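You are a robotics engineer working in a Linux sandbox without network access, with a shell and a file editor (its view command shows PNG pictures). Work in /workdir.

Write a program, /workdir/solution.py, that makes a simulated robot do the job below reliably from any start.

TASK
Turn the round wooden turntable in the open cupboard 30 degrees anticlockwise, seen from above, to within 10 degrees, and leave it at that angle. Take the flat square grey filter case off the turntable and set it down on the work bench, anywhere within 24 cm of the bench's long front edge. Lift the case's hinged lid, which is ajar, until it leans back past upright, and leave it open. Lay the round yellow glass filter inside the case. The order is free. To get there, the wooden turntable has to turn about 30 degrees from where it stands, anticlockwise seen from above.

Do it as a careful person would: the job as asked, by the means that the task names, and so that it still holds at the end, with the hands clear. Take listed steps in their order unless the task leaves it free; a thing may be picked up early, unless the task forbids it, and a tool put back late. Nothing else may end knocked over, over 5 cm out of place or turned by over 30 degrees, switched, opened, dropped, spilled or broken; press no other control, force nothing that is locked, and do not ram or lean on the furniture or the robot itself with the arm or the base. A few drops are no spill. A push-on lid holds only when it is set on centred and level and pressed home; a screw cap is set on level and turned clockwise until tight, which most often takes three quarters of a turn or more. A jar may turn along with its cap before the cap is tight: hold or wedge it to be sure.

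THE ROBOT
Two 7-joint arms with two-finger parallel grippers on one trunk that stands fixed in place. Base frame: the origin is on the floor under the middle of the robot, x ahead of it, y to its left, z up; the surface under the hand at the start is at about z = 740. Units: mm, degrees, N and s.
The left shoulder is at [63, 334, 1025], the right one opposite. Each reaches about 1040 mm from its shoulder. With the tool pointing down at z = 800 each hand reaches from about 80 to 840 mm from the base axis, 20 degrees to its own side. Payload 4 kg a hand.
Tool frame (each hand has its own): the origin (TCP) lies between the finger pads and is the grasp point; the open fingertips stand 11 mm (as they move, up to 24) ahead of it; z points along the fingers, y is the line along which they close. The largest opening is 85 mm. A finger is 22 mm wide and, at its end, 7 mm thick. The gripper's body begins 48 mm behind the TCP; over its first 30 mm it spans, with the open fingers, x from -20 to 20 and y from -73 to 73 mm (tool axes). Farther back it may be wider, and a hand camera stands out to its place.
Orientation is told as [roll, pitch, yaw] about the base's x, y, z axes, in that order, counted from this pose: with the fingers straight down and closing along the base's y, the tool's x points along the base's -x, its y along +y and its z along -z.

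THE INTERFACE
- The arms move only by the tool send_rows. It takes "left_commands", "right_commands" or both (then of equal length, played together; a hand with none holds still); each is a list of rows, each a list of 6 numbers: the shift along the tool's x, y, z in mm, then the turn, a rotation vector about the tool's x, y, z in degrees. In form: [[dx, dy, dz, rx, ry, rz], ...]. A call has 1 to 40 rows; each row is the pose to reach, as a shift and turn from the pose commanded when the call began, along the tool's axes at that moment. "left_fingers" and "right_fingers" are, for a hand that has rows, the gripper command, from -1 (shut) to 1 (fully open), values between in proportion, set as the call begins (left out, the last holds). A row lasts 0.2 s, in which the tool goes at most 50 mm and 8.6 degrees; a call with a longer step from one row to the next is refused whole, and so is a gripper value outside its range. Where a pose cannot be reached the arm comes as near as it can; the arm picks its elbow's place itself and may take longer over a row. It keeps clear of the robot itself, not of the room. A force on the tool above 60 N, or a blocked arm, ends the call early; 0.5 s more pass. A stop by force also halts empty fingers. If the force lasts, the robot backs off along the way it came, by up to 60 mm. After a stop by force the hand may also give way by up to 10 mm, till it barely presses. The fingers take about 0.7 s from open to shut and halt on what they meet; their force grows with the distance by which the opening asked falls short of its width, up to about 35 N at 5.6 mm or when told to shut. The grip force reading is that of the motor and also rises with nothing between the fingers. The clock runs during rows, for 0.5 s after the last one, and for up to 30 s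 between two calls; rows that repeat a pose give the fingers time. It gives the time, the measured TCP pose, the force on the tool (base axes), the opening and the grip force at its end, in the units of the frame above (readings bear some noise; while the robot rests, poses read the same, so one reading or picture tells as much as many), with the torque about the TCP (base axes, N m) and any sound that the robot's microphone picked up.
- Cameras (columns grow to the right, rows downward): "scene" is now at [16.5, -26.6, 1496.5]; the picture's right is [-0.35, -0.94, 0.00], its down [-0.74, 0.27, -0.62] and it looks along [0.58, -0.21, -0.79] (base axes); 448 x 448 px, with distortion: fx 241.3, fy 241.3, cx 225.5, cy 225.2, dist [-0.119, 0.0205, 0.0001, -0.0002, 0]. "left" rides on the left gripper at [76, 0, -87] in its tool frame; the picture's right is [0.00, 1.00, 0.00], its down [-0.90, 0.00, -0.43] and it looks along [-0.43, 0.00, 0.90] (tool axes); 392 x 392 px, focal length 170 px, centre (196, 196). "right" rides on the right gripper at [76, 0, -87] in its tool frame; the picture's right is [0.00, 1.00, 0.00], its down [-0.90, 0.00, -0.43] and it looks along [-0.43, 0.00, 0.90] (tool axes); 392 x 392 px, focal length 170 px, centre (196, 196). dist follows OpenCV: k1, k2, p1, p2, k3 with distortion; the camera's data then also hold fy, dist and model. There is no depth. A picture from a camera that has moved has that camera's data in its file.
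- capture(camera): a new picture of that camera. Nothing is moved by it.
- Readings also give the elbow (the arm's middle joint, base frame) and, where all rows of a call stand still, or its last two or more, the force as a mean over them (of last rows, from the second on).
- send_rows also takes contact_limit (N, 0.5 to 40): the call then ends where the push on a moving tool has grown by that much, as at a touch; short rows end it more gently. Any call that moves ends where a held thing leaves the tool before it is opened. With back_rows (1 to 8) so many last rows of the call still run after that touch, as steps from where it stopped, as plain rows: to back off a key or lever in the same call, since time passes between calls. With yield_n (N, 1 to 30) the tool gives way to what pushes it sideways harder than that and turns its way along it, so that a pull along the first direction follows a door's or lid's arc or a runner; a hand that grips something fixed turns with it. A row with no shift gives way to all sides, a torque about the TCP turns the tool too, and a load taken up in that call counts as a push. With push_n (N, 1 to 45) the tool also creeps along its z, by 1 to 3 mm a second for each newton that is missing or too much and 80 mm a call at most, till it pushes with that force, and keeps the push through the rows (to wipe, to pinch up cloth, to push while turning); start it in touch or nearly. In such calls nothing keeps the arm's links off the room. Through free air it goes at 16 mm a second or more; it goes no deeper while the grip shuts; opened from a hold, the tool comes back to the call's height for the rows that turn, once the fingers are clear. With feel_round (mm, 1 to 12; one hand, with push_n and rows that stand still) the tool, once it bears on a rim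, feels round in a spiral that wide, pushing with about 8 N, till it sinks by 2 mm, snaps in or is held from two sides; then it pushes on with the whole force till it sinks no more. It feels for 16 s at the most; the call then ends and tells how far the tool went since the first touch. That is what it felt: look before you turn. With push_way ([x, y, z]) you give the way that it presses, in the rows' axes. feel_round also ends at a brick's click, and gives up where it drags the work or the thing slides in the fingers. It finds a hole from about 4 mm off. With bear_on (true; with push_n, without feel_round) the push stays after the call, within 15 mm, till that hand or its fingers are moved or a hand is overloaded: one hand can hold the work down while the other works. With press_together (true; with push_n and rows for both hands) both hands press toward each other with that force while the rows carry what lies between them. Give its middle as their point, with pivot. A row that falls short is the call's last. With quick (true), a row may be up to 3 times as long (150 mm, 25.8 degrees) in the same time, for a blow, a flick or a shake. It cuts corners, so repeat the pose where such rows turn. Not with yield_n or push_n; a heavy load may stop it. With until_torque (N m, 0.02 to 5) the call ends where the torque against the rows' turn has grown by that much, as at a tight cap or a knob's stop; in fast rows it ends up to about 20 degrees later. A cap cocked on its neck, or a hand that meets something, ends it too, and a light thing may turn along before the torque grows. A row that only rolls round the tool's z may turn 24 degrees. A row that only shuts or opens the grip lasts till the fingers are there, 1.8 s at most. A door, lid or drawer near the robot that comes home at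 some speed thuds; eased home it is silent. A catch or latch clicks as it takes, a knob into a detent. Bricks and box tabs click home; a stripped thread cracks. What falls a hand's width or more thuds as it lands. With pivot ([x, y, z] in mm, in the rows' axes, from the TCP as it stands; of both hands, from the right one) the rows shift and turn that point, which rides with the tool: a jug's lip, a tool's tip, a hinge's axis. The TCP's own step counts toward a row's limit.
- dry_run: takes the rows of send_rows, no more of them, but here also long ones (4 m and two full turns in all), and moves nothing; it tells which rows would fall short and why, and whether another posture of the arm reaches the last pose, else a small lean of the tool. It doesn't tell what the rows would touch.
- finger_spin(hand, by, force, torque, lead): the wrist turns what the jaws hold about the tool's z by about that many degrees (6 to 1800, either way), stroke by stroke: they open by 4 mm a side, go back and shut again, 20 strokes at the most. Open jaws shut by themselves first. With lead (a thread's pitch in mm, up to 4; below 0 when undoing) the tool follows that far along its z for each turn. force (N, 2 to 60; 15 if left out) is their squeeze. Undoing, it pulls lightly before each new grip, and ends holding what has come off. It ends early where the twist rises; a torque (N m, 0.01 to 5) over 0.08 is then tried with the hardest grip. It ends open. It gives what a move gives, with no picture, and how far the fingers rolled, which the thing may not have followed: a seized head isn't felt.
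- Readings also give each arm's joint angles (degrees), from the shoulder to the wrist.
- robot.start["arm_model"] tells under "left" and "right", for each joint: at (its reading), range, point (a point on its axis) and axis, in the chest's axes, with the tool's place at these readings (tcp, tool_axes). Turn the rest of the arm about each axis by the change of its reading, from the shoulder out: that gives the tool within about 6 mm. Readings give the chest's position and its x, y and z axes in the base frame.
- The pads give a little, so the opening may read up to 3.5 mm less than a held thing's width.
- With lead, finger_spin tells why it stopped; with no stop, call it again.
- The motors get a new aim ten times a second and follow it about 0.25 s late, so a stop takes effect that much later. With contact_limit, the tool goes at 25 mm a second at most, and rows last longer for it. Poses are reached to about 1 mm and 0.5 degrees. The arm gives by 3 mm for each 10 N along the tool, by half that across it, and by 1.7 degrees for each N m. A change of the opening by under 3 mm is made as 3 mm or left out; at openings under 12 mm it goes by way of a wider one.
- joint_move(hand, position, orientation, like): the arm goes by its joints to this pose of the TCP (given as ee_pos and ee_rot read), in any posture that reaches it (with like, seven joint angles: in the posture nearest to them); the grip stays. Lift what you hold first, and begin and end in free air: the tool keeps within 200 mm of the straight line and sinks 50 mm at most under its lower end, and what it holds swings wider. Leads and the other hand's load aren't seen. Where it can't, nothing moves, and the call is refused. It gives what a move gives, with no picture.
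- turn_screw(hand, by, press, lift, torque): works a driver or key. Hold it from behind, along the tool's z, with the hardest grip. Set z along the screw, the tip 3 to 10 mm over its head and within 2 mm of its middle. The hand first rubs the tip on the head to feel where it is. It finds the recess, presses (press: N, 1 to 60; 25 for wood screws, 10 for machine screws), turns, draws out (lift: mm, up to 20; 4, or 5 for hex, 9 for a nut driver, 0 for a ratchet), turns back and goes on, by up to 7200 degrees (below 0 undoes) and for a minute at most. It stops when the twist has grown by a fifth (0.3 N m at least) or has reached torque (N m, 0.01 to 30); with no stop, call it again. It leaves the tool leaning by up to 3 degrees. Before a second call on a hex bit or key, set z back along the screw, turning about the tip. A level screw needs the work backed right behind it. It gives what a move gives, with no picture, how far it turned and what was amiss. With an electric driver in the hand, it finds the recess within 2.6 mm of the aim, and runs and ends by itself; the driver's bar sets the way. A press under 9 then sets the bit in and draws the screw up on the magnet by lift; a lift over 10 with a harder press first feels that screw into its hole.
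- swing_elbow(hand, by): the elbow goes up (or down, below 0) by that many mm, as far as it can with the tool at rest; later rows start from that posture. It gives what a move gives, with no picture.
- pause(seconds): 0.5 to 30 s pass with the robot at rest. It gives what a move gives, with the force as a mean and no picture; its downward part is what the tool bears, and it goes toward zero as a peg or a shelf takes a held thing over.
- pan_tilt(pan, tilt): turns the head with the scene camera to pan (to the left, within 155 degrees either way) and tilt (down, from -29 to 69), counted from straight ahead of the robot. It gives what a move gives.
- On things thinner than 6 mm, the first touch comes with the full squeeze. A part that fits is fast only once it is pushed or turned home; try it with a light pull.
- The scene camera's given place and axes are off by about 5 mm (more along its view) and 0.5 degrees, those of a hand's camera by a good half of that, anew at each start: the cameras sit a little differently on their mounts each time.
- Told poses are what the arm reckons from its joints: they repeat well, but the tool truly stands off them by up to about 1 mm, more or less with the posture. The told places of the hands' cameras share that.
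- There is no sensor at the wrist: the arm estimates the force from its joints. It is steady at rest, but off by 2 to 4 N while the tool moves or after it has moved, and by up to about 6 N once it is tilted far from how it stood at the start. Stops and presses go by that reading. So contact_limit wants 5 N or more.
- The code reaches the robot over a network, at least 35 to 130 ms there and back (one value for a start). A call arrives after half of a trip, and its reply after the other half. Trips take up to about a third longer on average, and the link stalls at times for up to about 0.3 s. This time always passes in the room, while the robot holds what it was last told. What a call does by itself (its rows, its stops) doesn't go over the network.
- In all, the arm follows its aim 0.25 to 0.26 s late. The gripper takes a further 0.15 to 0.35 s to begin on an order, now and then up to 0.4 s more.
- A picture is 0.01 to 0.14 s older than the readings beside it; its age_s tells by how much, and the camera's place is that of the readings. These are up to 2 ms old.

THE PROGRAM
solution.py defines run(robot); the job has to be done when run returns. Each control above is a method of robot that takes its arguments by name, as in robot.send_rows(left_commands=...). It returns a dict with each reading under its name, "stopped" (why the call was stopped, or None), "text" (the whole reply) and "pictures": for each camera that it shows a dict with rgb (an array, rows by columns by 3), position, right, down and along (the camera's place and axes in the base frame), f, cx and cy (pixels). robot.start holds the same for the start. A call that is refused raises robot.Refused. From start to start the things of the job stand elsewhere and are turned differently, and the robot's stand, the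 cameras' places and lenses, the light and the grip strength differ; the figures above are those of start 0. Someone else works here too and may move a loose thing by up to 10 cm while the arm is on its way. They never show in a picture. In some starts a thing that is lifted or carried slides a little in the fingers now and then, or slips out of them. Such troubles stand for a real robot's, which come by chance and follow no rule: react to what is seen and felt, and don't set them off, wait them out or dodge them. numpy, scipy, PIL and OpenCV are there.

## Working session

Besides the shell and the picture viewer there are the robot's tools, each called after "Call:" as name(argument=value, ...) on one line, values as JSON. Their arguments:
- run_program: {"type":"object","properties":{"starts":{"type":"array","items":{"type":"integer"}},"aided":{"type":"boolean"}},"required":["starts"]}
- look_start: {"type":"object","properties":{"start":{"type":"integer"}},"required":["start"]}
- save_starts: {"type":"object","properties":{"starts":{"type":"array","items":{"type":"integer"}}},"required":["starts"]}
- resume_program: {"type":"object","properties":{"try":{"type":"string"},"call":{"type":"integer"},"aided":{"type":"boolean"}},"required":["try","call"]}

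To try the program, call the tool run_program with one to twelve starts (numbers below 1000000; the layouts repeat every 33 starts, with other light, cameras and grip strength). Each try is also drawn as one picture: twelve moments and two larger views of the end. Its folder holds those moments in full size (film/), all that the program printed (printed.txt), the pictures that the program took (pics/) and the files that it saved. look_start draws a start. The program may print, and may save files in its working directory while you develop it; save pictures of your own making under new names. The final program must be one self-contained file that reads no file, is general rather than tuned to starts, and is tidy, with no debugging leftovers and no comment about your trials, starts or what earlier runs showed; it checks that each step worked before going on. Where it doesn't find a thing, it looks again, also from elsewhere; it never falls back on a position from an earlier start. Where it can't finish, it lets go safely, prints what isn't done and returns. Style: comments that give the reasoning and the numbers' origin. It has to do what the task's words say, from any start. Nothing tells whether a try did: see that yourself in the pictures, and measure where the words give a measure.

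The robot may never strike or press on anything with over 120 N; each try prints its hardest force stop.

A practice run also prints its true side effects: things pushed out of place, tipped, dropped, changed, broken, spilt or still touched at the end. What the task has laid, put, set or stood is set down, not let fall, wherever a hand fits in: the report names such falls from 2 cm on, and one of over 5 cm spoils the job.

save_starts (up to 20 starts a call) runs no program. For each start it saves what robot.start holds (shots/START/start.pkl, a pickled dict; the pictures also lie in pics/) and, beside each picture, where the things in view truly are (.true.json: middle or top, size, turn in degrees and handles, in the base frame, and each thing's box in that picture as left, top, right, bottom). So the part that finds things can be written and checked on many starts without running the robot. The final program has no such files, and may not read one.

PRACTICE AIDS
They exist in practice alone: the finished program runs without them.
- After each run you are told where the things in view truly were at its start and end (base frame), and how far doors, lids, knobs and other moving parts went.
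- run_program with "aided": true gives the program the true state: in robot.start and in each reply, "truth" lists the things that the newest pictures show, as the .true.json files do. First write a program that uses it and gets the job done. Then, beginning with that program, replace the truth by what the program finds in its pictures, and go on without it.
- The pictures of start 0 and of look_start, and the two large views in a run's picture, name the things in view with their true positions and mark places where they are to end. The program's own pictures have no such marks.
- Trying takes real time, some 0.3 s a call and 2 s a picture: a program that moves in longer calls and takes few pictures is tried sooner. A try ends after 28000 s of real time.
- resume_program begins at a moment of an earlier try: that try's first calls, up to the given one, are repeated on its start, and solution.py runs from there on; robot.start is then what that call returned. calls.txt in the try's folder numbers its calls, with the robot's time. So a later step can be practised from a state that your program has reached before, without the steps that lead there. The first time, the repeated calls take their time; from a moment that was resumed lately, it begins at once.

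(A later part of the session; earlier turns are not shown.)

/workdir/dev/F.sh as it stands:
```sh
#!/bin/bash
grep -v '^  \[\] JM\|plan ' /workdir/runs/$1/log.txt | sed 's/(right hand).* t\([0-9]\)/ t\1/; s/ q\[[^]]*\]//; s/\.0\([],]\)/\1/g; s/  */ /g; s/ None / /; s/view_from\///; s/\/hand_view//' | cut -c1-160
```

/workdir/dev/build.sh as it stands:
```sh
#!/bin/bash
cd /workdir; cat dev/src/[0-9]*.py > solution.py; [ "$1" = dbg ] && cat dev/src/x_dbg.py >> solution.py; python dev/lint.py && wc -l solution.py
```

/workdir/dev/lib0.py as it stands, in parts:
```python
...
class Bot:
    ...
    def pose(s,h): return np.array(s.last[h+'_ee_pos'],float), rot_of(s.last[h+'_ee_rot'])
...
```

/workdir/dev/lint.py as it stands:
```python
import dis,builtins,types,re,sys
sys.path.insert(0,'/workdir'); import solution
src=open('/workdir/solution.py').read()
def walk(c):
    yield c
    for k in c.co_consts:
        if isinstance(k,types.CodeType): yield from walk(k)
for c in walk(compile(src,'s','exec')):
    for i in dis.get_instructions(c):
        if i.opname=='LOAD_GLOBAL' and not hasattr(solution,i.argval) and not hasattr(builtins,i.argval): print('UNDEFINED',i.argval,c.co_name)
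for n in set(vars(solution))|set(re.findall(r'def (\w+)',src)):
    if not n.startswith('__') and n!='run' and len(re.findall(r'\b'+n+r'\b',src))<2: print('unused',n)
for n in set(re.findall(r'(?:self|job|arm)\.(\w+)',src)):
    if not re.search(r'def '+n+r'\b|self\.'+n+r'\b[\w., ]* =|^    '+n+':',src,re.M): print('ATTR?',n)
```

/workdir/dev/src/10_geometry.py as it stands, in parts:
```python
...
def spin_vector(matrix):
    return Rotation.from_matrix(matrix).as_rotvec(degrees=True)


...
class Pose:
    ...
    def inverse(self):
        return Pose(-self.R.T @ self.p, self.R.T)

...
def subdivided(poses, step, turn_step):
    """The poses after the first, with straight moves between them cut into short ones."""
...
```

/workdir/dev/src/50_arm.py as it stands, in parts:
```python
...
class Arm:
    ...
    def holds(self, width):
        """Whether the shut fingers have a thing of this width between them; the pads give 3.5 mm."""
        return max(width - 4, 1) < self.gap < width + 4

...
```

Call:
resume_program(try="080_start357", call=96, aided=true)

```text
start 357: the program ran to its end; ended at 357 s after 0 calls; force stops 0; side effects: filter case was dropped, not set down; picture: runs/085_start357/film.png
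truly, at the start (base frame, mm): wooden turntable middle [960.0, -140.0, 973.0], turned to -0.0 degrees (shut 0.0, open 360.0); grey filter case middle [884.0, -35.0, 990.0], turned -135.0 degrees; bench front strip top [365.0, 50.0, 740.0], turned -90.0 degrees; grey filter case lid middle [888.0, -38.0, 1020.0], turned to 24.6 degrees (shut 0.0, open 125.0); yellow filter middle [369.0, 167.0, 743.0], turned 83.0 degrees; grey filter case top [885.0, -35.0, 986.0], turned -135.0 degrees; wide-angle lens front cap middle [532.0, 118.0, 841.0], turned -70.0 degrees; cupboard wing latch middle [590.0, -495.0, 1172.0], turned to 90.0 degrees (shut 0.0, open 90.0); wide-angle lens focus ring middle [532.0, 118.0, 804.0], turned to 0.0 degrees (shut 0.0, open 120.0)
truly, at the end (base frame, mm): wooden turntable middle [960.0, -140.0, 973.0], turned to 30.3 degrees (shut 0.0, open 360.0); grey filter case middle [393.0, -258.0, 747.0], turned -176.0 degrees; bench front strip top [365.0, 50.0, 740.0], turned -90.0 degrees; grey filter case lid middle [394.0, -267.0, 784.0], turned to 34.3 degrees (shut 0.0, open 125.0); yellow filter middle [369.0, 167.0, 743.0], turned 83.0 degrees; grey filter case top [393.0, -258.0, 743.0], turned -176.0 degrees; ultra-wide lens focus ring middle [530.0, -20.0, 787.0], turned to 0.0 degrees (shut 0.0, open 120.0); ultra-wide lens front cap middle [530.0, -20.0, 799.0], turned -115.0 degrees; ultra-wide lens middle [530.0, -20.0, 771.0], turned -115.0 degrees; camera battery middle [556.0, -541.0, 750.0], turned -70.0 degrees; reportage lens middle [622.0, 50.0, 786.0], turned -82.0 degrees; reportage lens focus ring middle [622.0, 50.0, 799.0], turned to 0.0 degrees (shut 0.0, open 120.0); reportage lens front cap middle [622.0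, 50.0, 829.0], turned -82.0 degrees; wide-angle lens middle [532.0, 118.0, 792.0], turned -70.0 degrees; wide-angle lens focus ring middle [532.0, 118.0, 804.0], turned to 0.0 degrees (shut 0.0, open 120.0); wide-angle lens front cap middle [532.0, 118.0, 841.0], turned -70.0 degrees
truly, parts that move: wooden turntable turns from 0 (shut) to 360 (open) degrees: -0 at the start, -0 to 30.3 on the way, 30.3 at the end; grey filter case lid turns from 0 (shut) to 125 (open) degrees: 24.6 at the start, 15.1 to 34.7 on the way, 34.3 at the end; cupboard wing latch turns from 0 (shut) to 90 (open) degrees: 90 at the start, 90 to 90 on the way, 90 at the end; wide-angle lens focus ring turns from 0 (shut) to 120 (open) degrees: 0 at the start, 0 to 0 on the way, 0 at the end; right cupboard door turns from 0 (shut) to 128 (open) degrees: 128 at the start, 128 to 128 on the way, 128 at the end; telephoto lens aperture ring turns from 0 (shut) to 51 (open) degrees: 0 at the start, 0 to 0 on the way, 0 at the end; telephoto lens focus ring turns from 0 (shut) to 120 (open) degrees: 0 at the start, 0 to 0 on the way, 0 at the end; ultra-wide lens focus ring turns from 0 (shut) to 120 (open) degrees: 0 at the start, 0 to 0 on the way, 0 at the end
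{'right_ee_pos': [353.6, -223.3, 790.8], 'right_ee_rot': [-0.4, 60.9, 89.2], 'right_wrist_force': [0.3, 4.2, 0.8], 'right_torque': [-0.09, -0.22, -0.04], 'right_finger_gap': 0.0, 'right_grasp_force': 28.0, 'right_elbow': [327.1, -77.0, 1228.9]} stopped in row 5 (right hand): the held thing left the tool; the commanded pose is now the measured one
{'name': 'grey filter case', 'centre': [393.0, -258.0, 747.0], 'size': [94.0, 96.0, 14.0], 'yaw': -176.0, 'tilt': 0, 'foot_top_z': [740.0, 754.0]}
{'name': 'grey filter case lid', 'centre': [394.0, -267.0, 784.0], 'handles': [[391.0, -226.0, 812.0]], 'moves': 'turns', 'axis': [1.0, 0.06, 0.0], 'pivot': [396.0, -306.0, 755.0], 'now': 34.3, 'shut_open': [0.0, 125.0]}
{'name': 'grey filter case', 'top': [393.0, -258.0, 743.0], 'size': [88.0, 88.0], 'yaw': -176.0}
```

Call:
resume_program(try="080_start357", call=82, aided=true)

```text
start 357: the program ran to its end; ended at 330 s after 0 calls; force stops 0; side effects: filter case was dropped, not set down; picture: runs/086_start357/film.png
truly, at the start (base frame, mm): wooden turntable middle [960.0, -140.0, 973.0], turned to -0.0 degrees (shut 0.0, open 360.0); grey filter case middle [884.0, -35.0, 990.0], turned -135.0 degrees; bench front strip top [365.0, 50.0, 740.0], turned -90.0 degrees; grey filter case lid middle [888.0, -38.0, 1020.0], turned to 24.6 degrees (shut 0.0, open 125.0); yellow filter middle [369.0, 167.0, 743.0], turned 83.0 degrees; grey filter case top [885.0, -35.0, 986.0], turned -135.0 degrees; wide-angle lens front cap middle [532.0, 118.0, 841.0], turned -70.0 degrees; cupboard wing latch middle [590.0, -495.0, 1172.0], turned to 90.0 degrees (shut 0.0, open 90.0); wide-angle lens focus ring middle [532.0, 118.0, 804.0], turned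 to 0.0 degrees (shut 0.0, open 120.0)
truly, at the end (base frame, mm): wooden turntable middle [960.0, -140.0, 973.0], turned to 30.3 degrees (shut 0.0, open 360.0); grey filter case middle [398.0, -257.0, 747.0], turned 179.0 degrees; bench front strip top [365.0, 50.0, 740.0], turned -90.0 degrees; grey filter case lid middle [398.0, -266.0, 784.0], turned to 34.5 degrees (shut 0.0, open 125.0); yellow filter middle [369.0, 167.0, 743.0], turned 83.0 degrees; grey filter case top [398.0, -258.0, 743.0], turned 179.0 degrees; ultra-wide lens front cap middle [530.0, -20.0, 799.0], turned -115.0 degrees; ultra-wide lens focus ring middle [530.0, -20.0, 787.0], turned to 0.0 degrees (shut 0.0, open 120.0); ultra-wide lens middle [530.0, -20.0, 771.0], turned -115.0 degrees; ultra-wide lens aperture ring middle [530.0, -20.0, 760.0], turned to 0.0 degrees (shut 0.0, open 51.0); rear lens cap middle [530.0, -20.0, 747.0], turned -115.0 degrees; wide-angle lens front cap middle [532.0, 118.0, 841.0], turned -70.0 degrees; reportage lens front cap middle [622.0, 50.0, 829.0], turned -82.0 degrees; wide-angle lens focus ring middle [532.0, 118.0, 804.0], turned to 0.0 degrees (shut 0.0, open 120.0); wide-angle lens middle [532.0, 118.0, 792.0], turned -70.0 degrees; reportage lens focus ring middle [622.0, 50.0, 799.0], turned to 0.0 degrees (shut 0.0, open 120.0)
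truly, parts that move: wooden turntable turns from 0 (shut) to 360 (open) degrees: -0 at the start, -0 to 30.3 on the way, 30.3 at the end; grey filter case lid turns from 0 (shut) to 125 (open) degrees: 24.6 at the start, 15.1 to 34.7 on the way, 34.5 at the end; cupboard wing latch turns from 0 (shut) to 90 (open) degrees: 90 at the start, 90 to 90 on the way, 90 at the end; wide-angle lens focus ring turns from 0 (shut) to 120 (open) degrees: 0 at the start, 0 to 0 on the way, 0 at the end; right cupboard door turns from 0 (shut) to 128 (open) degrees: 128 at the start, 128 to 128 on the way, 128 at the end; telephoto lens aperture ring turns from 0 (shut) to 51 (open) degrees: 0 at the start, 0 to 0 on the way, 0 at the end; telephoto lens focus ring turns from 0 (shut) to 120 (open) degrees: 0 at the start, 0 to 0 on the way, 0 at the end; ultra-wide lens focus ring turns from 0 (shut) to 120 (open) degrees: 0 at the start, 0 to 0 on the way, 0 at the end
{'right_ee_pos': [350.1, -190.2, 944.8], 'right_ee_rot': [-0.1, 15.0, 124.8], 'right_wrist_force': [0.7, 0.6, -0.4], 'right_torque': [-0.03, 0.08, -0.15], 'right_finger_gap': 84.8, 'right_grasp_force': 0.0, 'right_elbow': [220.0, -377.0, 1411.0]} None
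{'name': 'grey filter case', 'centre': [398.0, -257.0, 747.0], 'size': [94.0, 96.0, 14.0], 'yaw': 179.0, 'tilt': 0, 'foot_top_z': [740.0, 754.0]}
{'name': 'grey filter case lid', 'centre': [398.0, -266.0, 784.0], 'handles': [[398.0, -225.0, 812.0]], 'moves': 'turns', 'axis': [1.0, -0.01, 0.0], 'pivot': [397.0, -306.0, 755.0], 'now': 34.5, 'shut_open': [0.0, 125.0]}
{'name': 'grey filter case', 'top': [398.0, -258.0, 743.0], 'size': [88.0, 88.0], 'yaw': 179.0}
```

```bash
cd /workdir; cat runs/080_start354/printed.txt; sed -n 25,110p runs/080_start354/calls.txt | tr '\n' ';'; echo; grep -l "held thing left" runs/*/printed.txt | tail -40
```

```text
setting the case on the bench: stopped in row 20 (right hand): the held thing left the tool; the commanded pose is now the measured one
setting the case on the bench: the case is no longer where it was
Done: turntable at 30 degrees, lid at 122 degrees.
25 66.0 s send_rows;26 66.1 s capture;27 68.6 s send_rows;28 68.8 s capture;29 71.7 s send_rows;30 71.8 s capture;31 73.4 s send_rows;32 74.6 s send_rows;33 79.0 s send_rows;34 80.2 s send_rows;35 81.8 s send_rows;36 83.7 s send_rows;37 86.4 s joint_move;38 89.0 s joint_move;39 91.7 s joint_move;40 91.8 s capture;41 98.5 s joint_move;42 101.3 s joint_move;43 101.5 s capture;44 108.3 s send_rows;45 110.1 s joint_move;46 113.0 s joint_move;47 115.0 s joint_move;48 117.1 s joint_move;49 117.2 s capture;50 118.8 s send_rows;51 121.2 s send_rows;52 122.8 s send_rows;53 124.2 s send_rows;54 131.1 s send_rows;55 132.3 s send_rows;56 133.9 s send_rows;57 135.6 s send_rows;58 138.7 s joint_move;59 138.8 s capture;60 145.6 s joint_move;61 145.7 s capture;62 153.4 s send_rows;63 155.8 s joint_move;64 157.3 s joint_move;65 158.5 s joint_move;66 159.3 s send_rows;67 159.4 s capture;68 161.9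 s send_rows;69 162.0 s capture;70 164.8 s send_rows;71 164.9 s capture;72 166.0 s send_rows;73 167.6 s send_rows;74 169.5 s send_rows;75 171.5 s joint_move;76 173.7 s joint_move;77 173.8 s capture;78 180.8 s joint_move;79 180.9 s capture;80 188.6 s send_rows;81 190.1 s joint_move;82 192.4 s joint_move;83 193.7 s joint_move;84 194.5 s send_rows;85 194.6 s capture;86 197.3 s send_rows;87 197.4 s capture;88 200.2 s send_rows;89 200.3 s capture;90 201.8 s send_rows;91 203.0 s send_rows;92 204.6 s send_rows;93 206.9 s send_rows;94 208.1 s send_rows;95 209.7 s send_rows;96 211.6 s send_rows;97 214.3 s joint_move;98 214.4 s capture;99 220.9 s joint_move;100 222.9 s joint_move;101 225.5 s joint_move;102 225.7 s capture;103 228.9 s joint_move;104 230.5 s joint_move;105 232.2 s joint_move;106 232.3 s capture;107 240.0 s send_rows;108 242.0 s joint_move;109 244.7 s joint_move;110 246.5 s joint_move;
runs/038_start181/printed.txt
runs/038_start197/printed.txt
runs/040_start181/printed.txt
runs/044_start14/printed.txt
runs/044_start23/printed.txt
runs/045_start23/printed.txt
runs/046_start198/printed.txt
runs/046_start201/printed.txt
runs/046_start205/printed.txt
runs/046_start221/printed.txt
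runs/046_start230/printed.txt
runs/047_start213/printed.txt
runs/057_start241/printed.txt
runs/057_start243/printed.txt
runs/057_start246/printed.txt
runs/059_start279/printed.txt
runs/059_start280/printed.txt
runs/060_start266/printed.txt
runs/060_start267/printed.txt
runs/060_start272/printed.txt
runs/060_start275/printed.txt
runs/061_start286/printed.txt
runs/061_start290/printed.txt
runs/061_start291/printed.txt
runs/061_start292/printed.txt
runs/061_start294/printed.txt
runs/062_start294/printed.txt
runs/068_start294/printed.txt
runs/069_start305/printed.txt
runs/069_start311/printed.txt
runs/069_start325/printed.txt
runs/072_start330/printed.txt
runs/072_start332/printed.txt
runs/073_start342/printed.txt
runs/073_start352/printed.txt
runs/073_start353/printed.txt
runs/075_start353/printed.txt
runs/080_start354/printed.txt
runs/080_start357/printed.txt
runs/085_start357/printed.txt
```

Call:
resume_program(try="080_start357", call=35, aided=true)

```text
start 357: the program ran to its end; ended at 81 s after 0 calls; force stops 0; side effects: filter case was dropped, not set down; picture: runs/087_start357/film.png
truly, at the start (base frame, mm): wooden turntable middle [960.0, -140.0, 973.0], turned to -0.0 degrees (shut 0.0, open 360.0); grey filter case middle [884.0, -35.0, 990.0], turned -135.0 degrees; bench front strip top [365.0, 50.0, 740.0], turned -90.0 degrees; grey filter case lid middle [888.0, -38.0, 1020.0], turned to 24.6 degrees (shut 0.0, open 125.0); yellow filter middle [369.0, 167.0, 743.0], turned 83.0 degrees; grey filter case top [885.0, -35.0, 986.0], turned -135.0 degrees; wide-angle lens front cap middle [532.0, 118.0, 841.0], turned -70.0 degrees; cupboard wing latch middle [590.0, -495.0, 1172.0], turned to 90.0 degrees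 (shut 0.0, open 90.0); wide-angle lens focus ring middle [532.0, 118.0, 804.0], turned to 0.0 degrees (shut 0.0, open 120.0)
truly, at the end (base frame, mm): wooden turntable middle [960.0, -140.0, 973.0], turned to 30.3 degrees (shut 0.0, open 360.0); grey filter case middle [287.0, -5.0, 747.0], turned 112.0 degrees; bench front strip top [365.0, 50.0, 740.0], turned -90.0 degrees; grey filter case lid middle [286.0, -6.0, 769.0], turned to 15.2 degrees (shut 0.0, open 125.0); yellow filter middle [369.0, 167.0, 743.0], turned 83.0 degrees; grey filter case top [287.0, -5.0, 743.0], turned 112.0 degrees; reportage lens front cap middle [622.0, 50.0, 829.0], turned -82.0 degrees; ultra-wide lens front cap middle [530.0, -20.0, 799.0], turned -115.0 degrees; ultra-wide lens focus ring middle [530.0, -20.0, 787.0], turned to 0.0 degrees (shut 0.0, open 120.0); reportage lens focus ring middle [622.0, 50.0, 799.0], turned to 0.0 degrees (shut 0.0, open 120.0); right cupboard door middle [696.0, -405.0, 990.0], turned to 128.0 degrees (shut 0.0, open 128.0); reportage lens middle [622.0, 50.0, 786.0], turned -82.0 degrees; ultra-wide lens middle [530.0, -20.0, 771.0], turned -115.0 degrees; wide-angle lens front cap middle [532.0, 118.0, 841.0], turned -70.0 degrees; wide-angle lens focus ring middle [532.0, 118.0, 804.0], turned to 0.0 degrees (shut 0.0, open 120.0); wide-angle lens middle [532.0, 118.0, 792.0], turned -70.0 degrees
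truly, parts that move: wooden turntable turns from 0 (shut) to 360 (open) degrees: -0 at the start, -0 to 30.3 on the way, 30.3 at the end; grey filter case lid turns from 0 (shut) to 125 (open) degrees: 24.6 at the start, 15.2 to 24.6 on the way, 15.2 at the end; cupboard wing latch turns from 0 (shut) to 90 (open) degrees: 90 at the start, 90 to 90 on the way, 90 at the end; wide-angle lens focus ring turns from 0 (shut) to 120 (open) degrees: 0 at the start, 0 to 0 on the way, 0 at the end; right cupboard door turns from 0 (shut) to 128 (open) degrees: 128 at the start, 128 to 128 on the way, 128 at the end; telephoto lens aperture ring turns from 0 (shut) to 51 (open) degrees: 0 at the start, 0 to 0 on the way, 0 at the end; telephoto lens focus ring turns from 0 (shut) to 120 (open) degrees: 0 at the start, 0 to 0 on the way, 0 at the end; ultra-wide lens focus ring turns from 0 (shut) to 120 (open) degrees: 0 at the start, 0 to 0 on the way, 0 at the end
{'right_ee_pos': [660.8, -135.6, 990.6], 'right_ee_rot': [-0.1, 61.1, 164.6], 'right_wrist_force': [0.7, -1.0, 1.9], 'right_mean force': [0.85, -1.02, 1.82], 'right_torque': [0.22, 0.47, 0.14], 'right_finger_gap': 14.0, 'right_grasp_force': 0.0, 'right_elbow': [263.0, -220.0, 1377.0]} None
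{'name': 'grey filter case', 'centre': [287.0, -5.0, 747.0], 'size': [94.0, 96.0, 14.0], 'yaw': 112.0, 'tilt': 0, 'foot_top_z': [740.0, 754.0]}
{'name': 'grey filter case lid', 'centre': [286.0, -6.0, 769.0], 'handles': [[330.0, 12.0, 782.0]], 'moves': 'turns', 'axis': [0.38, -0.93, 0.0], 'pivot': [242.0, -24.0, 755.0], 'now': 15.2, 'shut_open': [0.0, 125.0]}
{'name': 'grey filter case', 'top': [287.0, -5.0, 743.0], 'size': [88.0, 88.0], 'yaw': 112.0}
```

```bash
cd /workdir; cat > solution.py <<'E'
import numpy as np
from scipy.spatial.transform import Rotation
def run(robot):
    r = robot.start
    def go(r, shift, n, **o):
        R = Rotation.from_euler('xyz', r['right_ee_rot'], degrees=True).as_matrix() @ np.diag([-1, 1, -1])
        d = R.T @ np.array(shift, float)
        return robot.send_rows(right_commands=[[*(d * (k + 1) / n).tolist(), 0, 0, 0] for k in range(n)], **o), R
    r, R = go(r, [0, 0, 35], 3)
    r, R = go(r, [0, 0, -65], 16, contact_limit=5)
    print(r['right_ee_pos'], r['stopped'])
    r, R = go(r, [0, 0, 0], 1, right_fingers=-0.67)
    r, R = go(r, -75 * R[:, 2], 5)
    for t in r.get('truth', []):
        if 'filter case' in t['name']: print(t)
E
```

```text
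(no output)
```

Call:
resume_program(try="080_start357", call=116, aided=true)

```text
start 357: the program ran to its end; ended at 401 s after 4 calls; force stops 0; side effects: filter case was dropped, not set down; picture: runs/088_start357/film.png
truly, at the start (base frame, mm): wooden turntable middle [960.0, -140.0, 973.0], turned to -0.0 degrees (shut 0.0, open 360.0); grey filter case middle [884.0, -35.0, 990.0], turned -135.0 degrees; bench front strip top [365.0, 50.0, 740.0], turned -90.0 degrees; grey filter case lid middle [888.0, -38.0, 1020.0], turned to 24.6 degrees (shut 0.0, open 125.0); yellow filter middle [369.0, 167.0, 743.0], turned 83.0 degrees; grey filter case top [885.0, -35.0, 986.0], turned -135.0 degrees; wide-angle lens front cap middle [532.0, 118.0, 841.0], turned -70.0 degrees; cupboard wing latch middle [590.0, -495.0, 1172.0], turned to 90.0 degrees (shut 0.0, open 90.0); wide-angle lens focus ring middle [532.0, 118.0, 804.0], turned to 0.0 degrees (shut 0.0, open 120.0)
truly, at the end (base frame, mm): wooden turntable middle [960.0, -140.0, 973.0], turned to 30.3 degrees (shut 0.0, open 360.0); grey filter case middle [394.0, -259.0, 747.0], turned -176.0 degrees; bench front strip top [365.0, 50.0, 740.0], turned -90.0 degrees; grey filter case lid middle [395.0, -268.0, 784.0], turned to 34.3 degrees (shut 0.0, open 125.0); yellow filter middle [369.0, 167.0, 743.0], turned 83.0 degrees; grey filter case top [394.0, -260.0, 743.0], turned -176.0 degrees; ultra-wide lens front cap middle [530.0, -20.0, 799.0], turned -115.0 degrees; ultra-wide lens middle [530.0, -20.0, 771.0], turned -115.0 degrees; wide-angle lens front cap middle [532.0, 118.0, 841.0], turned -70.0 degrees; camera battery middle [556.0, -541.0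, 750.0], turned -70.0 degrees
truly, parts that move: wooden turntable turns from 0 (shut) to 360 (open) degrees: -0 at the start, -0 to 30.3 on the way, 30.3 at the end; grey filter case lid turns from 0 (shut) to 125 (open) degrees: 24.6 at the start, 24.6 to 34.3 on the way, 34.3 at the end; cupboard wing latch turns from 0 (shut) to 90 (open) degrees: 90 at the start, 90 to 90 on the way, 90 at the end; wide-angle lens focus ring turns from 0 (shut) to 120 (open) degrees: 0 at the start, 0 to 0 on the way, 0 at the end; reportage lens focus ring turns from 0 (shut) to 120 (open) degrees: 0 at the start, 0 to 0 on the way, 0 at the end; red card case lid turns from 0 (shut) to 125 (open) degrees: -0 at the start, -0 to -0 on the way, -0 at the end; right cupboard door turns from 0 (shut) to 128 (open) degrees: 128 at the start, 128 to 128 on the way, 128 at the end
[346.8, -227.7, 765.8] stopped in row 16 (right hand): the force on the tool changed by as much as was asked; the commanded pose now lies on the row's line, as far along as the tool got
{'name': 'grey filter case', 'centre': [394.0, -259.0, 747.0], 'size': [94.0, 96.0, 14.0], 'yaw': -176.0, 'tilt': 0, 'foot_top_z': [740.0, 754.0]}
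{'name': 'grey filter case lid', 'centre': [395.0, -268.0, 784.0], 'handles': [[392.0, -227.0, 812.0]], 'moves': 'turns', 'axis': [1.0, 0.06, 0.0], 'pivot': [397.0, -308.0, 755.0], 'now': 34.3, 'shut_open': [0.0, 125.0]}
{'name': 'grey filter case', 'top': [394.0, -260.0, 743.0], 'size': [88.0, 88.0], 'yaw': -176.0}
```

```bash
cd /workdir; cat > solution.py <<'E'
def run(robot):
    r = robot.start
    print({k: v for k, v in r.items() if k in ('right_ee_pos','right_finger_gap','right_wrist_force')}, r['stopped'])
    print([l for l in r['text'].split('\n') if 'heard' in l or 'sound' in l])
    for t in r.get('truth', []):
        if t['name']=='grey filter case' and 'centre' in t: print(t)
E
for f in $(grep -l "held thing left" runs/0[5-7]*/printed.txt); do echo "$f: $(grep 'held thing' $f | sed 's/ (right hand).*//' | cut -c1-70 | tr '\n' '|')"; done
```

```text
runs/057_start241/printed.txt: setting the case on the bench: stopped in row 33|
runs/057_start243/printed.txt: setting the case on the bench: stopped in row 5|laying the filter in the case: stopped in row 13|
runs/057_start246/printed.txt: setting the case on the bench: stopped in row 32|
runs/059_start279/printed.txt: setting the case on the bench: stopped in row 8|
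runs/059_start280/printed.txt: setting the case on the bench: stopped in row 21|
runs/060_start266/printed.txt: setting the case on the bench: stopped in row 14|
runs/060_start267/printed.txt: setting the case on the bench: stopped in row 1|
runs/060_start272/printed.txt: setting the case on the bench: stopped in row 6|
runs/060_start275/printed.txt: setting the case on the bench: stopped in row 37|
runs/061_start286/printed.txt: setting the case on the bench: stopped in row 32|setting the case on the bench: stopped in row 5|
runs/061_start290/printed.txt: setting the case on the bench: stopped in row 1|setting the case on the bench: stopped in row 3|
runs/061_start291/printed.txt: laying the filter in the case: stopped in row 17|
runs/061_start292/printed.txt: setting the case on the bench: stopped in row 11|laying the filter in the case: stopped in row 15|
runs/061_start294/printed.txt: setting the case on the bench: stopped in row 10|setting the case on the bench: stopped in row 32|
runs/062_start294/printed.txt: setting the case on the bench: stopped in row 16|
runs/068_start294/printed.txt: setting the case on the bench: stopped in row 10|
runs/069_start305/printed.txt: setting the case on the bench: stopped in row 8|
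runs/069_start311/printed.txt: setting the case on the bench: stopped in row 36|
runs/069_start325/printed.txt: setting the case on the bench: stopped in row 33|setting the case on the bench: stopped in row 5|
runs/072_start330/printed.txt: setting the case on the bench: stopped in row 40|
runs/072_start332/printed.txt: setting the case on the bench: stopped in row 18|
runs/073_start342/printed.txt: setting the case on the bench: stopped in row 3|
runs/073_start352/printed.txt: setting the case on the bench: stopped in row 18|
runs/073_start353/printed.txt: setting the case on the bench: stopped in row 7|
runs/075_start353/printed.txt: [385.0, -389.6, 935.8] [0.2, 61.1, 78.6] 0.0 stopped in row 7|stopped in row 7|
```

Call:
resume_program(try="080_start354", call=35, aided=true)

```text
start 354: the program ran to its end; ended at 82 s after 0 calls; force stops 0; side effects: none; picture: runs/089_start354/film.png
truly, at the start (base frame, mm): wooden turntable middle [960.0, -190.0, 973.0], turned to -0.0 degrees (shut 0.0, open 360.0); grey filter case middle [884.0, -85.0, 990.0], turned -135.0 degrees; bench front strip top [365.0, 0.0, 740.0], turned -90.0 degrees; grey filter case lid middle [888.0, -88.0, 1020.0], turned to 24.6 degrees (shut 0.0, open 125.0); yellow filter middle [347.0, 80.0, 743.0], turned 160.0 degrees; grey filter case top [885.0, -85.0, 986.0], turned -135.0 degrees; wide-angle lens front cap middle [532.0, 68.0, 841.0], turned -70.0 degrees; wide-angle lens focus ring middle [532.0, 68.0, 804.0], turned to 0.0 degrees (shut 0.0, open 120.0)
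truly, at the end (base frame, mm): wooden turntable middle [960.0, -190.0, 973.0], turned to 29.0 degrees (shut 0.0, open 360.0); grey filter case middle [678.0, -223.0, 747.0], turned -107.0 degrees; bench front strip top [365.0, 0.0, 740.0], turned -90.0 degrees; grey filter case lid middle [680.0, -224.0, 769.0], turned to 15.2 degrees (shut 0.0, open 125.0); yellow filter middle [347.0, 80.0, 743.0], turned 160.0 degrees; grey filter case top [679.0, -223.0, 743.0], turned -107.0 degrees; ultra-wide lens front cap middle [530.0, -70.0, 799.0], turned -115.0 degrees; ultra-wide lens focus ring middle [530.0, -70.0, 787.0], turned to 0.0 degrees (shut 0.0, open 120.0); ultra-wide lens middle [530.0, -70.0, 771.0], turned -115.0 degrees; ultra-wide lens aperture ring middle [530.0, -70.0, 760.0], turned to 0.0 degrees (shut 0.0, open 51.0); reportage lens front cap middle [622.0, 0.0, 829.0], turned -82.0 degrees; reportage lens focus ring middle [622.0, 0.0, 799.0], turned to 0.0 degrees (shut 0.0, open 120.0); reportage lens middle [622.0, 0.0, 786.0], turned -82.0 degrees; rear lens cap middle [622.0, 0.0, 747.0], turned -82.0 degrees; right cupboard door middle [696.0, -455.0, 990.0], turned to 128.0 degrees (shut 0.0, open 128.0); wide-angle lens front cap middle [532.0, 68.0, 841.0], turned -70.0 degrees
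truly, parts that move: wooden turntable turns from 0 (shut) to 360 (open) degrees: -0 at the start, -0.2 to 29 on the way, 29 at the end; grey filter case lid turns from 0 (shut) to 125 (open) degrees: 24.6 at the start, 15.2 to 24.6 on the way, 15.2 at the end; wide-angle lens focus ring turns from 0 (shut) to 120 (open) degrees: 0 at the start, 0 to 0 on the way, 0 at the end; right cupboard door turns from 0 (shut) to 128 (open) degrees: 128 at the start, 128 to 128 on the way, 128 at the end; telephoto lens aperture ring turns from 0 (shut) to 51 (open) degrees: 0 at the start, 0 to 0 on the way, 0 at the end; portrait lens focus ring turns from 0 (shut) to 120 (open) degrees: 0 at the start, 0 to 0 on the way, 0 at the end; ultra-wide lens focus ring turns from 0 (shut) to 120 (open) degrees: 0 at the start, 0 to 0 on the way, 0 at the end; macro lens aperture ring turns from 0 (shut) to 60 (open) degrees: 0 at the start, 0 to 0 on the way, 0 at the end
{'right_ee_pos': [584.3, -220.6, 881.3], 'right_wrist_force': [-1.0, 2.3, -3.6], 'right_finger_gap': 14.1} None
[]
{'name': 'grey filter case', 'centre': [678.0, -223.0, 747.0], 'size': [94.0, 96.0, 14.0], 'yaw': -107.0, 'tilt': 0, 'foot_top_z': [740.0, 754.0]}
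```

Call:
resume_program(try="080_start354", call=92, aided=true)

```text
start 354: the program ran to its end; ended at 204 s after 0 calls; force stops 0; side effects: none; picture: runs/090_start354/film.png
truly, at the start (base frame, mm): wooden turntable middle [960.0, -190.0, 973.0], turned to -0.0 degrees (shut 0.0, open 360.0); grey filter case middle [884.0, -85.0, 990.0], turned -135.0 degrees; bench front strip top [365.0, 0.0, 740.0], turned -90.0 degrees; grey filter case lid middle [888.0, -88.0, 1020.0], turned to 24.6 degrees (shut 0.0, open 125.0); yellow filter middle [347.0, 80.0, 743.0], turned 160.0 degrees; grey filter case top [885.0, -85.0, 986.0], turned -135.0 degrees; wide-angle lens front cap middle [532.0, 68.0, 841.0], turned -70.0 degrees; wide-angle lens focus ring middle [532.0, 68.0, 804.0], turned to 0.0 degrees (shut 0.0, open 120.0)
truly, at the end (base frame, mm): wooden turntable middle [960.0, -190.0, 973.0], turned to 29.0 degrees (shut 0.0, open 360.0); grey filter case middle [396.0, -259.0, 747.0], turned -171.0 degrees; bench front strip top [365.0, 0.0, 740.0], turned -90.0 degrees; grey filter case lid middle [398.0, -267.0, 783.0], turned to 33.0 degrees (shut 0.0, open 125.0); ultra-wide lens front cap middle [530.0, -70.0, 799.0], turned -115.0 degrees; ultra-wide lens middle [530.0, -70.0, 771.0], turned -115.0 degrees; wide-angle lens middle [532.0, 68.0, 792.0], turned -70.0 degrees; wide-angle lens front cap middle [532.0, 68.0, 841.0], turned -70.0 degrees; reportage lens middle [622.0, 0.0, 786.0], turned -82.0 degrees; reportage lens focus ring middle [622.0, 0.0, 799.0], turned to 0.0 degrees (shut 0.0, open 120.0); reportage lens front cap middle [622.0, 0.0, 829.0], turned -82.0 degrees; camera battery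 middle [556.0, -591.0, 750.0], turned -70.0 degrees
truly, parts that move: wooden turntable turns from 0 (shut) to 360 (open) degrees: -0 at the start, -0 to 29 on the way, 29 at the end; grey filter case lid turns from 0 (shut) to 125 (open) degrees: 24.6 at the start, 15.2 to 35 on the way, 33 at the end; wide-angle lens focus ring turns from 0 (shut) to 120 (open) degrees: 0 at the start, 0 to 0 on the way, 0 at the end; reportage lens focus ring turns from 0 (shut) to 120 (open) degrees: 0 at the start, 0 to 0 on the way, 0 at the end; right cupboard door turns from 0 (shut) to 128 (open) degrees: 128 at the start, 128 to 128 on the way, 128 at the end; cupboard wing latch turns from 0 (shut) to 90 (open) degrees: 90 at the start, 90 to 90 on the way, 90 at the end; left cupboard door turns from 0 (shut) to 125 (open) degrees: 0 at the start, 0 to 0 on the way, 0 at the end
{'right_ee_pos': [361.1, -225.4, 791.4], 'right_wrist_force': [-0.4, 2.4, 1.5], 'right_finger_gap': 0.0} stopped in row 5 (right hand): the held thing left the tool; the commanded pose is now the measured one
[]
{'name': 'grey filter case', 'centre': [396.0, -259.0, 747.0], 'size': [94.0, 96.0, 14.0], 'yaw': -171.0, 'tilt': 0, 'foot_top_z': [740.0, 754.0]}
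```

```bash
cd /workdir; cat dev/src/x_dbg.py; cat dev/src/x_watch.py; dev/build.sh dbg; cat >> solution.py <<'E'

_boc = Job.break_off_carry
def _stop(j, *a):
    raise SystemError
Job.break_off_carry = _stop
_feel = Arm.feel
def _feel2(self, way, step=25.0, turn_step=6.0, **o):
    if step == 20 and self.holds(WALL):
        poses = subdivided([self.pose, *way], step, turn_step)
        rows = [np.r_[s.p, spin_vector(s.R)].tolist() for s in (self.pose.inverse() @ p for p in poses[:40])]
        print('ROWS', rows)
        print('PLACES', [p.p.round(0).tolist() for p in poses[:16]])
    return _feel(self, way, step, turn_step, **o)
Arm.feel = _feel2
_fc = Job.fetch_case
def _fc2(j):
    _fc(j); raise SystemError
Job.fetch_case = _fc2
E
```

```text
_run = run
def run(robot):
    import contextlib,traceback,pickle,time,sys,io
    np.set_printoptions(precision=1,suppress=True,linewidth=200)
    G=globals(); data=[]; K={}; S={}; t0=time.process_time(); out=sys.stdout; notes=[]
    def tr(d):
        for t in d.get('truth',[]): K[t['name']+('_top' if 'top' in t else '')]=t
    tr(robot.start)
    def fmt(x):
        if isinstance(x,Case): return f'Case({x.pose.p} f{x.facing:.1f} l{x.lid:.1f})'
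        if isinstance(x,Pose): return f'Pose({x.p})'
        if isinstance(x,Plan): return f'Plan({x.way[0].p} z{x.way[0].R[:,2]} q{x.posture.round()} sp{x.spare:.0f})'
        if isinstance(x,tuple): return ' '.join(map(fmt,x))
        if isinstance(x,(float,np.floating)): return f'{x:.2f}'
        return str(x)[:150]
    def trace(owner,name,extra=None):
        f=owner[name] if isinstance(owner,dict) else getattr(owner,name)
        def g(*a,**k):
            r=f(*a,**k); print(f'  [{time.process_time()-t0:.0f}]',name,fmt(r),extra(*a,**k) if extra else ''); return r
        owner.__setitem__(name,g) if isinstance(owner,dict) else setattr(owner,name,g)
    for n in ('camera_mount','search_case','fit_turntable','grain_direction','find_filter','find_bench_edge'): trace(G,n)
    st=lambda a,*_,**k:f"t{a.reading['clock']} {a.pose.p} gap {a.gap} F{a.reading[a.side+'_wrist_force']} q{a.posture.round()} {a.reading.get('sound','')}"
    trace(Arm,'plan'); trace(Arm,'travel',st); trace(Arm,'feel',st); trace(Arm,'lower')
    cc=Job.confirm_case; fc=G['fit_case']
    def cc2(j,*w):
        trace(G,'fit_case')
        try: return cc(j,*w)
        finally: G['fit_case']=fc
    Job.confirm_case=cc2
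    for n in ('handy_angle',): trace(Job,n)
    trace(Job,'look_at_table',lambda j,*a,**k:f'turned {j.turned:.1f}')
    init=Job.__init__
    def init2(j,r): init(j,r); S['job']=j
    Job.__init__=init2
    class R:
        def __getattr__(s,n): return getattr(robot,n)
        def joint_move(s,**k):
            a=S['job'].arm; t=a.reading['clock']
            try: d=robot.joint_move(**k)
            except robot.Refused as e:
                print('  [] JM REFUSED',np.round(k['position']),'from',a.posture.round(),'like',np.round(k['like'])); raise
            q=np.array(d['right_joint angles']); print('  [] JM',np.round(k['position']),'like',np.round(k['like']),'off',(q-k['like']).round(),'dt',round(d['clock']-t,1),'FAR' if np.abs(q-k['like']).max()>15 else '')
            return d
        def capture(s,camera):
            d=robot.capture(camera=camera); tr(d); j=S['job']
            tag='/'.join(f.name for f in traceback.extract_stack()[-5:-1] if f.name!='g')
            data.append(dict(tag=tag,cam=camera,pic=d['pictures'][camera],truth=dict(K),p=j.arm.pose.p,R=j.arm.pose.R,gap=j.arm.gap,mount=j.mount and (j.mount.p,j.mount.R)))
            g=lambda n,*k:[K[n].get(a) for a in k] if n in K else ''
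            print('PIC',len(data)-1,tag,g('wooden turntable','centre','now'),g('grey filter case','centre','yaw','tilt'),g('grey filter case lid','now'),g('yellow filter','centre','tilt'))
            return d
    with open('log.txt','w') as f, contextlib.redirect_stdout(f):
        try: _run(R())
        except Exception: traceback.print_exc(file=f)
    pickle.dump(data,open('data.pkl','wb'))
    print(''.join(l for l in open('log.txt') if not l.startswith(('  [','PIC')))[-1500:])

_w=Arm.withdraw
def _withdraw(self,gap,distance,**k):
    if gap!=TAB_GAP or not self.holds(TAB_WIDE): return _w(self,gap,distance,**k)
    def show(t):
        d=self.robot.capture(camera='scene'); print(t,self.pose.p,self.gap,self.reading['right_wrist_force'],[(x.get('centre'),x.get('tilt'),x.get('now')) for x in d.get('truth',[]) if 'filter case' in x['name'] and 'centre' in x])
    self.robot.pan_tilt(pan=-35,tilt=62); show('stood')
    self.robot.pause(seconds=2); show('2s')
    P=self.pose; self.feel([P.shifted(20*UP)]); self.robot.pause(seconds=3); show('lifted')
    self.feel([P],step=5,contact_limit=8); show('back')
    self.grip(gap); show('open'); self.robot.pause(seconds=2); show('2s')
    self.feel([self.pose.backed(distance)]); show('out'); raise SystemError
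Arm.withdraw=_withdraw
ATTR? pop
ATTR? get
1848 solution.py
```

Call:
run_program(starts=[357], aided=true)

```text
start 357: the program ran to its end; ended at 81 s after 34 calls; force stops 0; side effects: none; picture: runs/091_start357/film.png
truly, at the start (base frame, mm): wooden turntable middle [960.0, -140.0, 973.0], turned to -0.0 degrees (shut 0.0, open 360.0); grey filter case middle [884.0, -35.0, 990.0], turned -135.0 degrees; bench front strip top [365.0, 50.0, 740.0], turned -90.0 degrees; grey filter case lid middle [888.0, -38.0, 1020.0], turned to 24.6 degrees (shut 0.0, open 125.0); yellow filter middle [369.0, 167.0, 743.0], turned 83.0 degrees; grey filter case top [885.0, -35.0, 986.0], turned -135.0 degrees; wide-angle lens front cap middle [532.0, 118.0, 841.0], turned -70.0 degrees; cupboard wing latch middle [590.0, -495.0, 1172.0], turned to 90.0 degrees (shut 0.0, open 90.0); wide-angle lens focus ring middle [532.0, 118.0, 804.0], turned to 0.0 degrees (shut 0.0, open 120.0)
truly, at the end (base frame, mm): wooden turntable middle [960.0, -140.0, 973.0], turned to 29.8 degrees (shut 0.0, open 360.0); grey filter case middle [569.0, -221.0, 747.0], turned -133.0 degrees; bench front strip top [365.0, 50.0, 740.0], turned -90.0 degrees; grey filter case lid middle [576.0, -226.0, 783.0], turned to 33.4 degrees (shut 0.0, open 125.0); yellow filter middle [369.0, 167.0, 743.0], turned 83.0 degrees; grey filter case top [570.0, -221.0, 743.0], turned -133.0 degrees; ultra-wide lens front cap middle [530.0, -20.0, 799.0], turned -115.0 degrees; ultra-wide lens focus ring middle [530.0, -20.0, 787.0], turned to 0.0 degrees (shut 0.0, open 120.0); ultra-wide lens middle [530.0, -20.0, 771.0], turned -115.0 degrees; reportage lens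 focus ring middle [622.0, 50.0, 799.0], turned to 0.0 degrees (shut 0.0, open 120.0); reportage lens middle [622.0, 50.0, 786.0], turned -82.0 degrees; reportage lens front cap middle [622.0, 50.0, 829.0], turned -82.0 degrees; camera battery middle [556.0, -541.0, 750.0], turned -70.0 degrees; wide-angle lens middle [532.0, 118.0, 792.0], turned -70.0 degrees; wide-angle lens focus ring middle [532.0, 118.0, 804.0], turned to 0.0 degrees (shut 0.0, open 120.0); wide-angle lens front cap middle [532.0, 118.0, 841.0], turned -70.0 degrees
truly, parts that move: wooden turntable turns from 0 (shut) to 360 (open) degrees: -0 at the start, -0 to 29.8 on the way, 29.8 at the end; grey filter case lid turns from 0 (shut) to 125 (open) degrees: 24.6 at the start, 24.6 to 33.4 on the way, 33.4 at the end; cupboard wing latch turns from 0 (shut) to 90 (open) degrees: 90 at the start, 90 to 90 on the way, 90 at the end; wide-angle lens focus ring turns from 0 (shut) to 120 (open) degrees: 0 at the start, 0 to 0 on the way, 0 at the end; right cupboard door turns from 0 (shut) to 128 (open) degrees: 128 at the start, 128 to 128 on the way, 128 at the end; telephoto lens aperture ring turns from 0 (shut) to 51 (open) degrees: 0 at the start, 0 to 0 on the way, 0 at the end; telephoto lens focus ring turns from 0 (shut) to 120 (open) degrees: 0 at the start, 0 to 0 on the way, 0 at the end; ultra-wide lens focus ring turns from 0 (shut) to 120 (open) degrees: 0 at the start, 0 to 0 on the way, 0 at the end
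835615, 0.027829635091775374, 34.01039659210239]]
PLACES [[779.0, -122.0, 1024.0], [759.0, -122.0, 1024.0], [740.0, -122.0, 1024.0], [721.0, -122.0, 1024.0], [701.0, -122.0, 1024.0], [682.0, -122.0, 1024.0], [663.0, -122.0, 1024.0], [662.0, -128.0, 1010.0], [661.0, -134.0, 995.0], [659.0, -140.0, 981.0], [658.0, -146.0, 967.0], [657.0, -152.0, 953.0], [656.0, -158.0, 938.0], [655.0, -164.0, 924.0], [654.0, -170.0, 910.0], [653.0, -176.0, 896.0]]
Traceback (most recent call last):
  File "solution.py", line 1576, in fetch_case
    arm.follow(carry, step=20)
    ~~~~~~~~~~^^^^^^^^^^^^^^^^
  File "solution.py", line 858, in follow
    raise Trouble(stopped or "the arm fell short of its aim")
<run_path>.Trouble: stopped in row 36 (right hand): the held thing left the tool; the commanded pose is now the measured one

During handling of the above exception, another exception occurred:

Traceback (most recent call last):
  File "solution.py", line 1845, in run
    try: _run(R())
         ~~~~^^^^^
  File "solution.py", line 1788, in run
    if before in done and attempt(robot, name, step):
                          ~~~~~~~^^^^^^^^^^^^^^^^^^^
  File "solution.py", line 1767, in attempt
    step()
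    ~~~~^^
  File "solution.py", line 1865, in _fc2
    _fc(j); raise SystemError
    ~~~^^^
  File "solution.py", line 1583, in fetch_case
    self.break_off_carry(grasp, load)
    ~~~~~~~~~~~~~~~~~~~~^^^^^^^^^^^^^
  File "solution.py", line 1852, in _stop
    raise SystemError
SystemError
```

```bash
cd /workdir; cat > solution.py <<'E'
def run(robot):
    r = robot.start
    print({k: v for k, v in r.items() if k in ('right_ee_pos','right_finger_gap','right_wrist_force')}, r['stopped'])
E
for r in 073_start342 072_start330 060_start267; do echo $r; cat runs/$r/printed.txt | cut -c1-120; sed -n 22,48p runs/$r/calls.txt | tr '\n' ';'; echo; done; grep -n "dropped" -r runs/*/printed.txt runs/*/log.txt 2>/dev/null | head
```

```text
073_start342
setting the case on the bench: stopped in row 3 (right hand): the held thing left the tool; the commanded pose is now th
Done: turntable at 30 degrees, lid at 124 degrees.
22 56.4 s joint_move;23 58.5 s joint_move;24 58.6 s capture;25 66.2 s send_rows;26 68.8 s joint_move;27 70.5 s send_rows;28 70.7 s capture;29 73.3 s send_rows;30 73.5 s capture;31 76.5 s send_rows;32 76.7 s capture;33 78.2 s send_rows;34 79.7 s send_rows;35 80.9 s send_rows;36 82.5 s send_rows;37 84.1 s send_rows;38 86.1 s joint_move;39 88.0 s joint_move;40 88.1 s capture;41 97.1 s send_rows;42 99.8 s joint_move;43 101.4 s send_rows;44 101.5 s capture;45 104.0 s send_rows;46 104.1 s capture;47 107.1 s send_rows;48 107.2 s capture;
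072_start330
setting the case on the bench: stopped in row 40 (right hand): the held thing left the tool; the commanded pose is now t
setting the case on the bench: the case is no longer where it was
Done: turntable at 29 degrees, lid at 122 degrees.
22 55.7 s joint_move;23 55.9 s capture;24 62.8 s send_rows;25 65.3 s joint_move;26 67.0 s send_rows;27 67.2 s capture;28 70.0 s send_rows;29 70.1 s capture;30 72.9 s send_rows;31 73.0 s capture;32 74.7 s send_rows;33 76.1 s send_rows;34 85.0 s send_rows;35 86.3 s send_rows;36 88.0 s send_rows;37 89.7 s send_rows;38 92.1 s joint_move;39 94.4 s joint_move;40 94.6 s capture;41 100.4 s joint_move;42 102.8 s joint_move;43 103.0 s capture;44 109.3 s send_rows;45 111.5 s joint_move;46 113.8 s joint_move;47 113.9 s capture;48 115.5 s send_rows;
060_start267
setting the case on the bench: stopped in row 1 (right hand): the held thing left the tool; the commanded pose is now th
setting the case on the bench: the case is no longer where it was
Done: turntable at 30 degrees, lid at 120 degrees.
22 52.2 s capture;23 58.9 s send_rows;24 61.1 s joint_move;25 62.7 s send_rows;26 62.8 s capture;27 65.2 s send_rows;28 65.3 s capture;29 68.2 s send_rows;30 68.2 s capture;31 69.7 s send_rows;32 70.8 s send_rows;33 79.4 s send_rows;34 80.0 s send_rows;35 81.2 s send_rows;36 82.8 s send_rows;37 84.6 s send_rows;38 86.8 s joint_move;39 88.9 s joint_move;40 89.0 s capture;41 94.7 s joint_move;42 94.8 s capture;43 101.3 s send_rows;44 102.8 s joint_move;45 103.5 s send_rows;46 103.6 s capture;47 106.1 s send_rows;48 106.1 s capture;
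```

Call:
resume_program(try="060_start267", call=40)

```text
refused: try: one of 080_start357, 081_start357, 082_start357, 083_start357, 084_start357, 085_start357, 086_start357, 087_start357, 088_start357, 089_start354, 090_start354, 091_start357
```

Call:
resume_program(try="080_start357", call=34)

```text
start 357: the program ran to its end; ended at 80 s after 0 calls; force stops 0; side effects: filter case was dropped, not set down; picture: runs/092_start357/film.png
truly, at the start (base frame, mm): wooden turntable middle [960.0, -140.0, 973.0], turned to -0.0 degrees (shut 0.0, open 360.0); grey filter case middle [884.0, -35.0, 990.0], turned -135.0 degrees; bench front strip top [365.0, 50.0, 740.0], turned -90.0 degrees; grey filter case lid middle [888.0, -38.0, 1020.0], turned to 24.6 degrees (shut 0.0, open 125.0); yellow filter middle [369.0, 167.0, 743.0], turned 83.0 degrees; grey filter case top [885.0, -35.0, 986.0], turned -135.0 degrees; wide-angle lens front cap middle [532.0, 118.0, 841.0], turned -70.0 degrees; cupboard wing latch middle [590.0, -495.0, 1172.0], turned to 90.0 degrees (shut 0.0, open 90.0); wide-angle lens focus ring middle [532.0, 118.0, 804.0], turned to 0.0 degrees (shut 0.0, open 120.0)
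truly, at the end (base frame, mm): wooden turntable middle [960.0, -140.0, 973.0], turned to 30.3 degrees (shut 0.0, open 360.0); grey filter case middle [293.0, -10.0, 755.0], turned 117.0 degrees; bench front strip top [365.0, 50.0, 740.0], turned -90.0 degrees; grey filter case lid middle [287.0, -13.0, 780.0], turned to 19.7 degrees (shut 0.0, open 125.0); yellow filter middle [369.0, 167.0, 743.0], turned 83.0 degrees; grey filter case top [293.0, -10.0, 751.0], turned 117.0 degrees; reportage lens front cap middle [622.0, 50.0, 829.0], turned -82.0 degrees; ultra-wide lens front cap middle [530.0, -20.0, 799.0], turned -115.0 degrees; ultra-wide lens focus ring middle [530.0, -20.0, 787.0], turned to 0.0 degrees (shut 0.0, open 120.0); reportage lens focus ring middle [622.0, 50.0, 799.0], turned to 0.0 degrees (shut 0.0, open 120.0); right cupboard door middle [696.0, -405.0, 990.0], turned to 128.0 degrees (shut 0.0, open 128.0); reportage lens middle [622.0, 50.0, 786.0], turned -82.0 degrees; ultra-wide lens middle [530.0, -20.0, 771.0], turned -115.0 degrees; wide-angle lens front cap middle [532.0, 118.0, 841.0], turned -70.0 degrees; wide-angle lens focus ring middle [532.0, 118.0, 804.0], turned to 0.0 degrees (shut 0.0, open 120.0); wide-angle lens middle [532.0, 118.0, 792.0], turned -70.0 degrees
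truly, parts that move: wooden turntable turns from 0 (shut) to 360 (open) degrees: -0 at the start, -0 to 30.3 on the way, 30.3 at the end; grey filter case lid turns from 0 (shut) to 125 (open) degrees: 24.6 at the start, 19.7 to 24.6 on the way, 19.7 at the end; cupboard wing latch turns from 0 (shut) to 90 (open) degrees: 90 at the start, 90 to 90 on the way, 90 at the end; wide-angle lens focus ring turns from 0 (shut) to 120 (open) degrees: 0 at the start, 0 to 0 on the way, 0 at the end; right cupboard door turns from 0 (shut) to 128 (open) degrees: 128 at the start, 128 to 128 on the way, 128 at the end; telephoto lens aperture ring turns from 0 (shut) to 51 (open) degrees: 0 at the start, 0 to 0 on the way, 0 at the end; telephoto lens focus ring turns from 0 (shut) to 120 (open) degrees: 0 at the start, 0 to 0 on the way, 0 at the end; ultra-wide lens focus ring turns from 0 (shut) to 120 (open) degrees: 0 at the start, 0 to 0 on the way, 0 at the end
{'right_ee_pos': [660.9, -136.1, 990.6], 'right_wrist_force': [0.7, -1.4, 1.1], 'right_finger_gap': 0.0} stopped in row 10 (right hand): the held thing left the tool; the commanded pose is now the measured one
```

```bash
cd /workdir; dev/build.sh; cmp solution.py dev/final_candidate_7.py && echo same as candidate 7
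python - <<'E'
import os,re
used=sorted({int(re.search(r'start(\d+)',d)[1]) for d in os.listdir('runs') if 'start' in d})
print([u for u in used if u>=350])
E
```

```text
ATTR? get
ATTR? pop
1792 solution.py
same as candidate 7
[350, 351, 352, 353, 354, 355, 356, 357, 358, 359, 361, 362, 377, 378, 379, 386]
```

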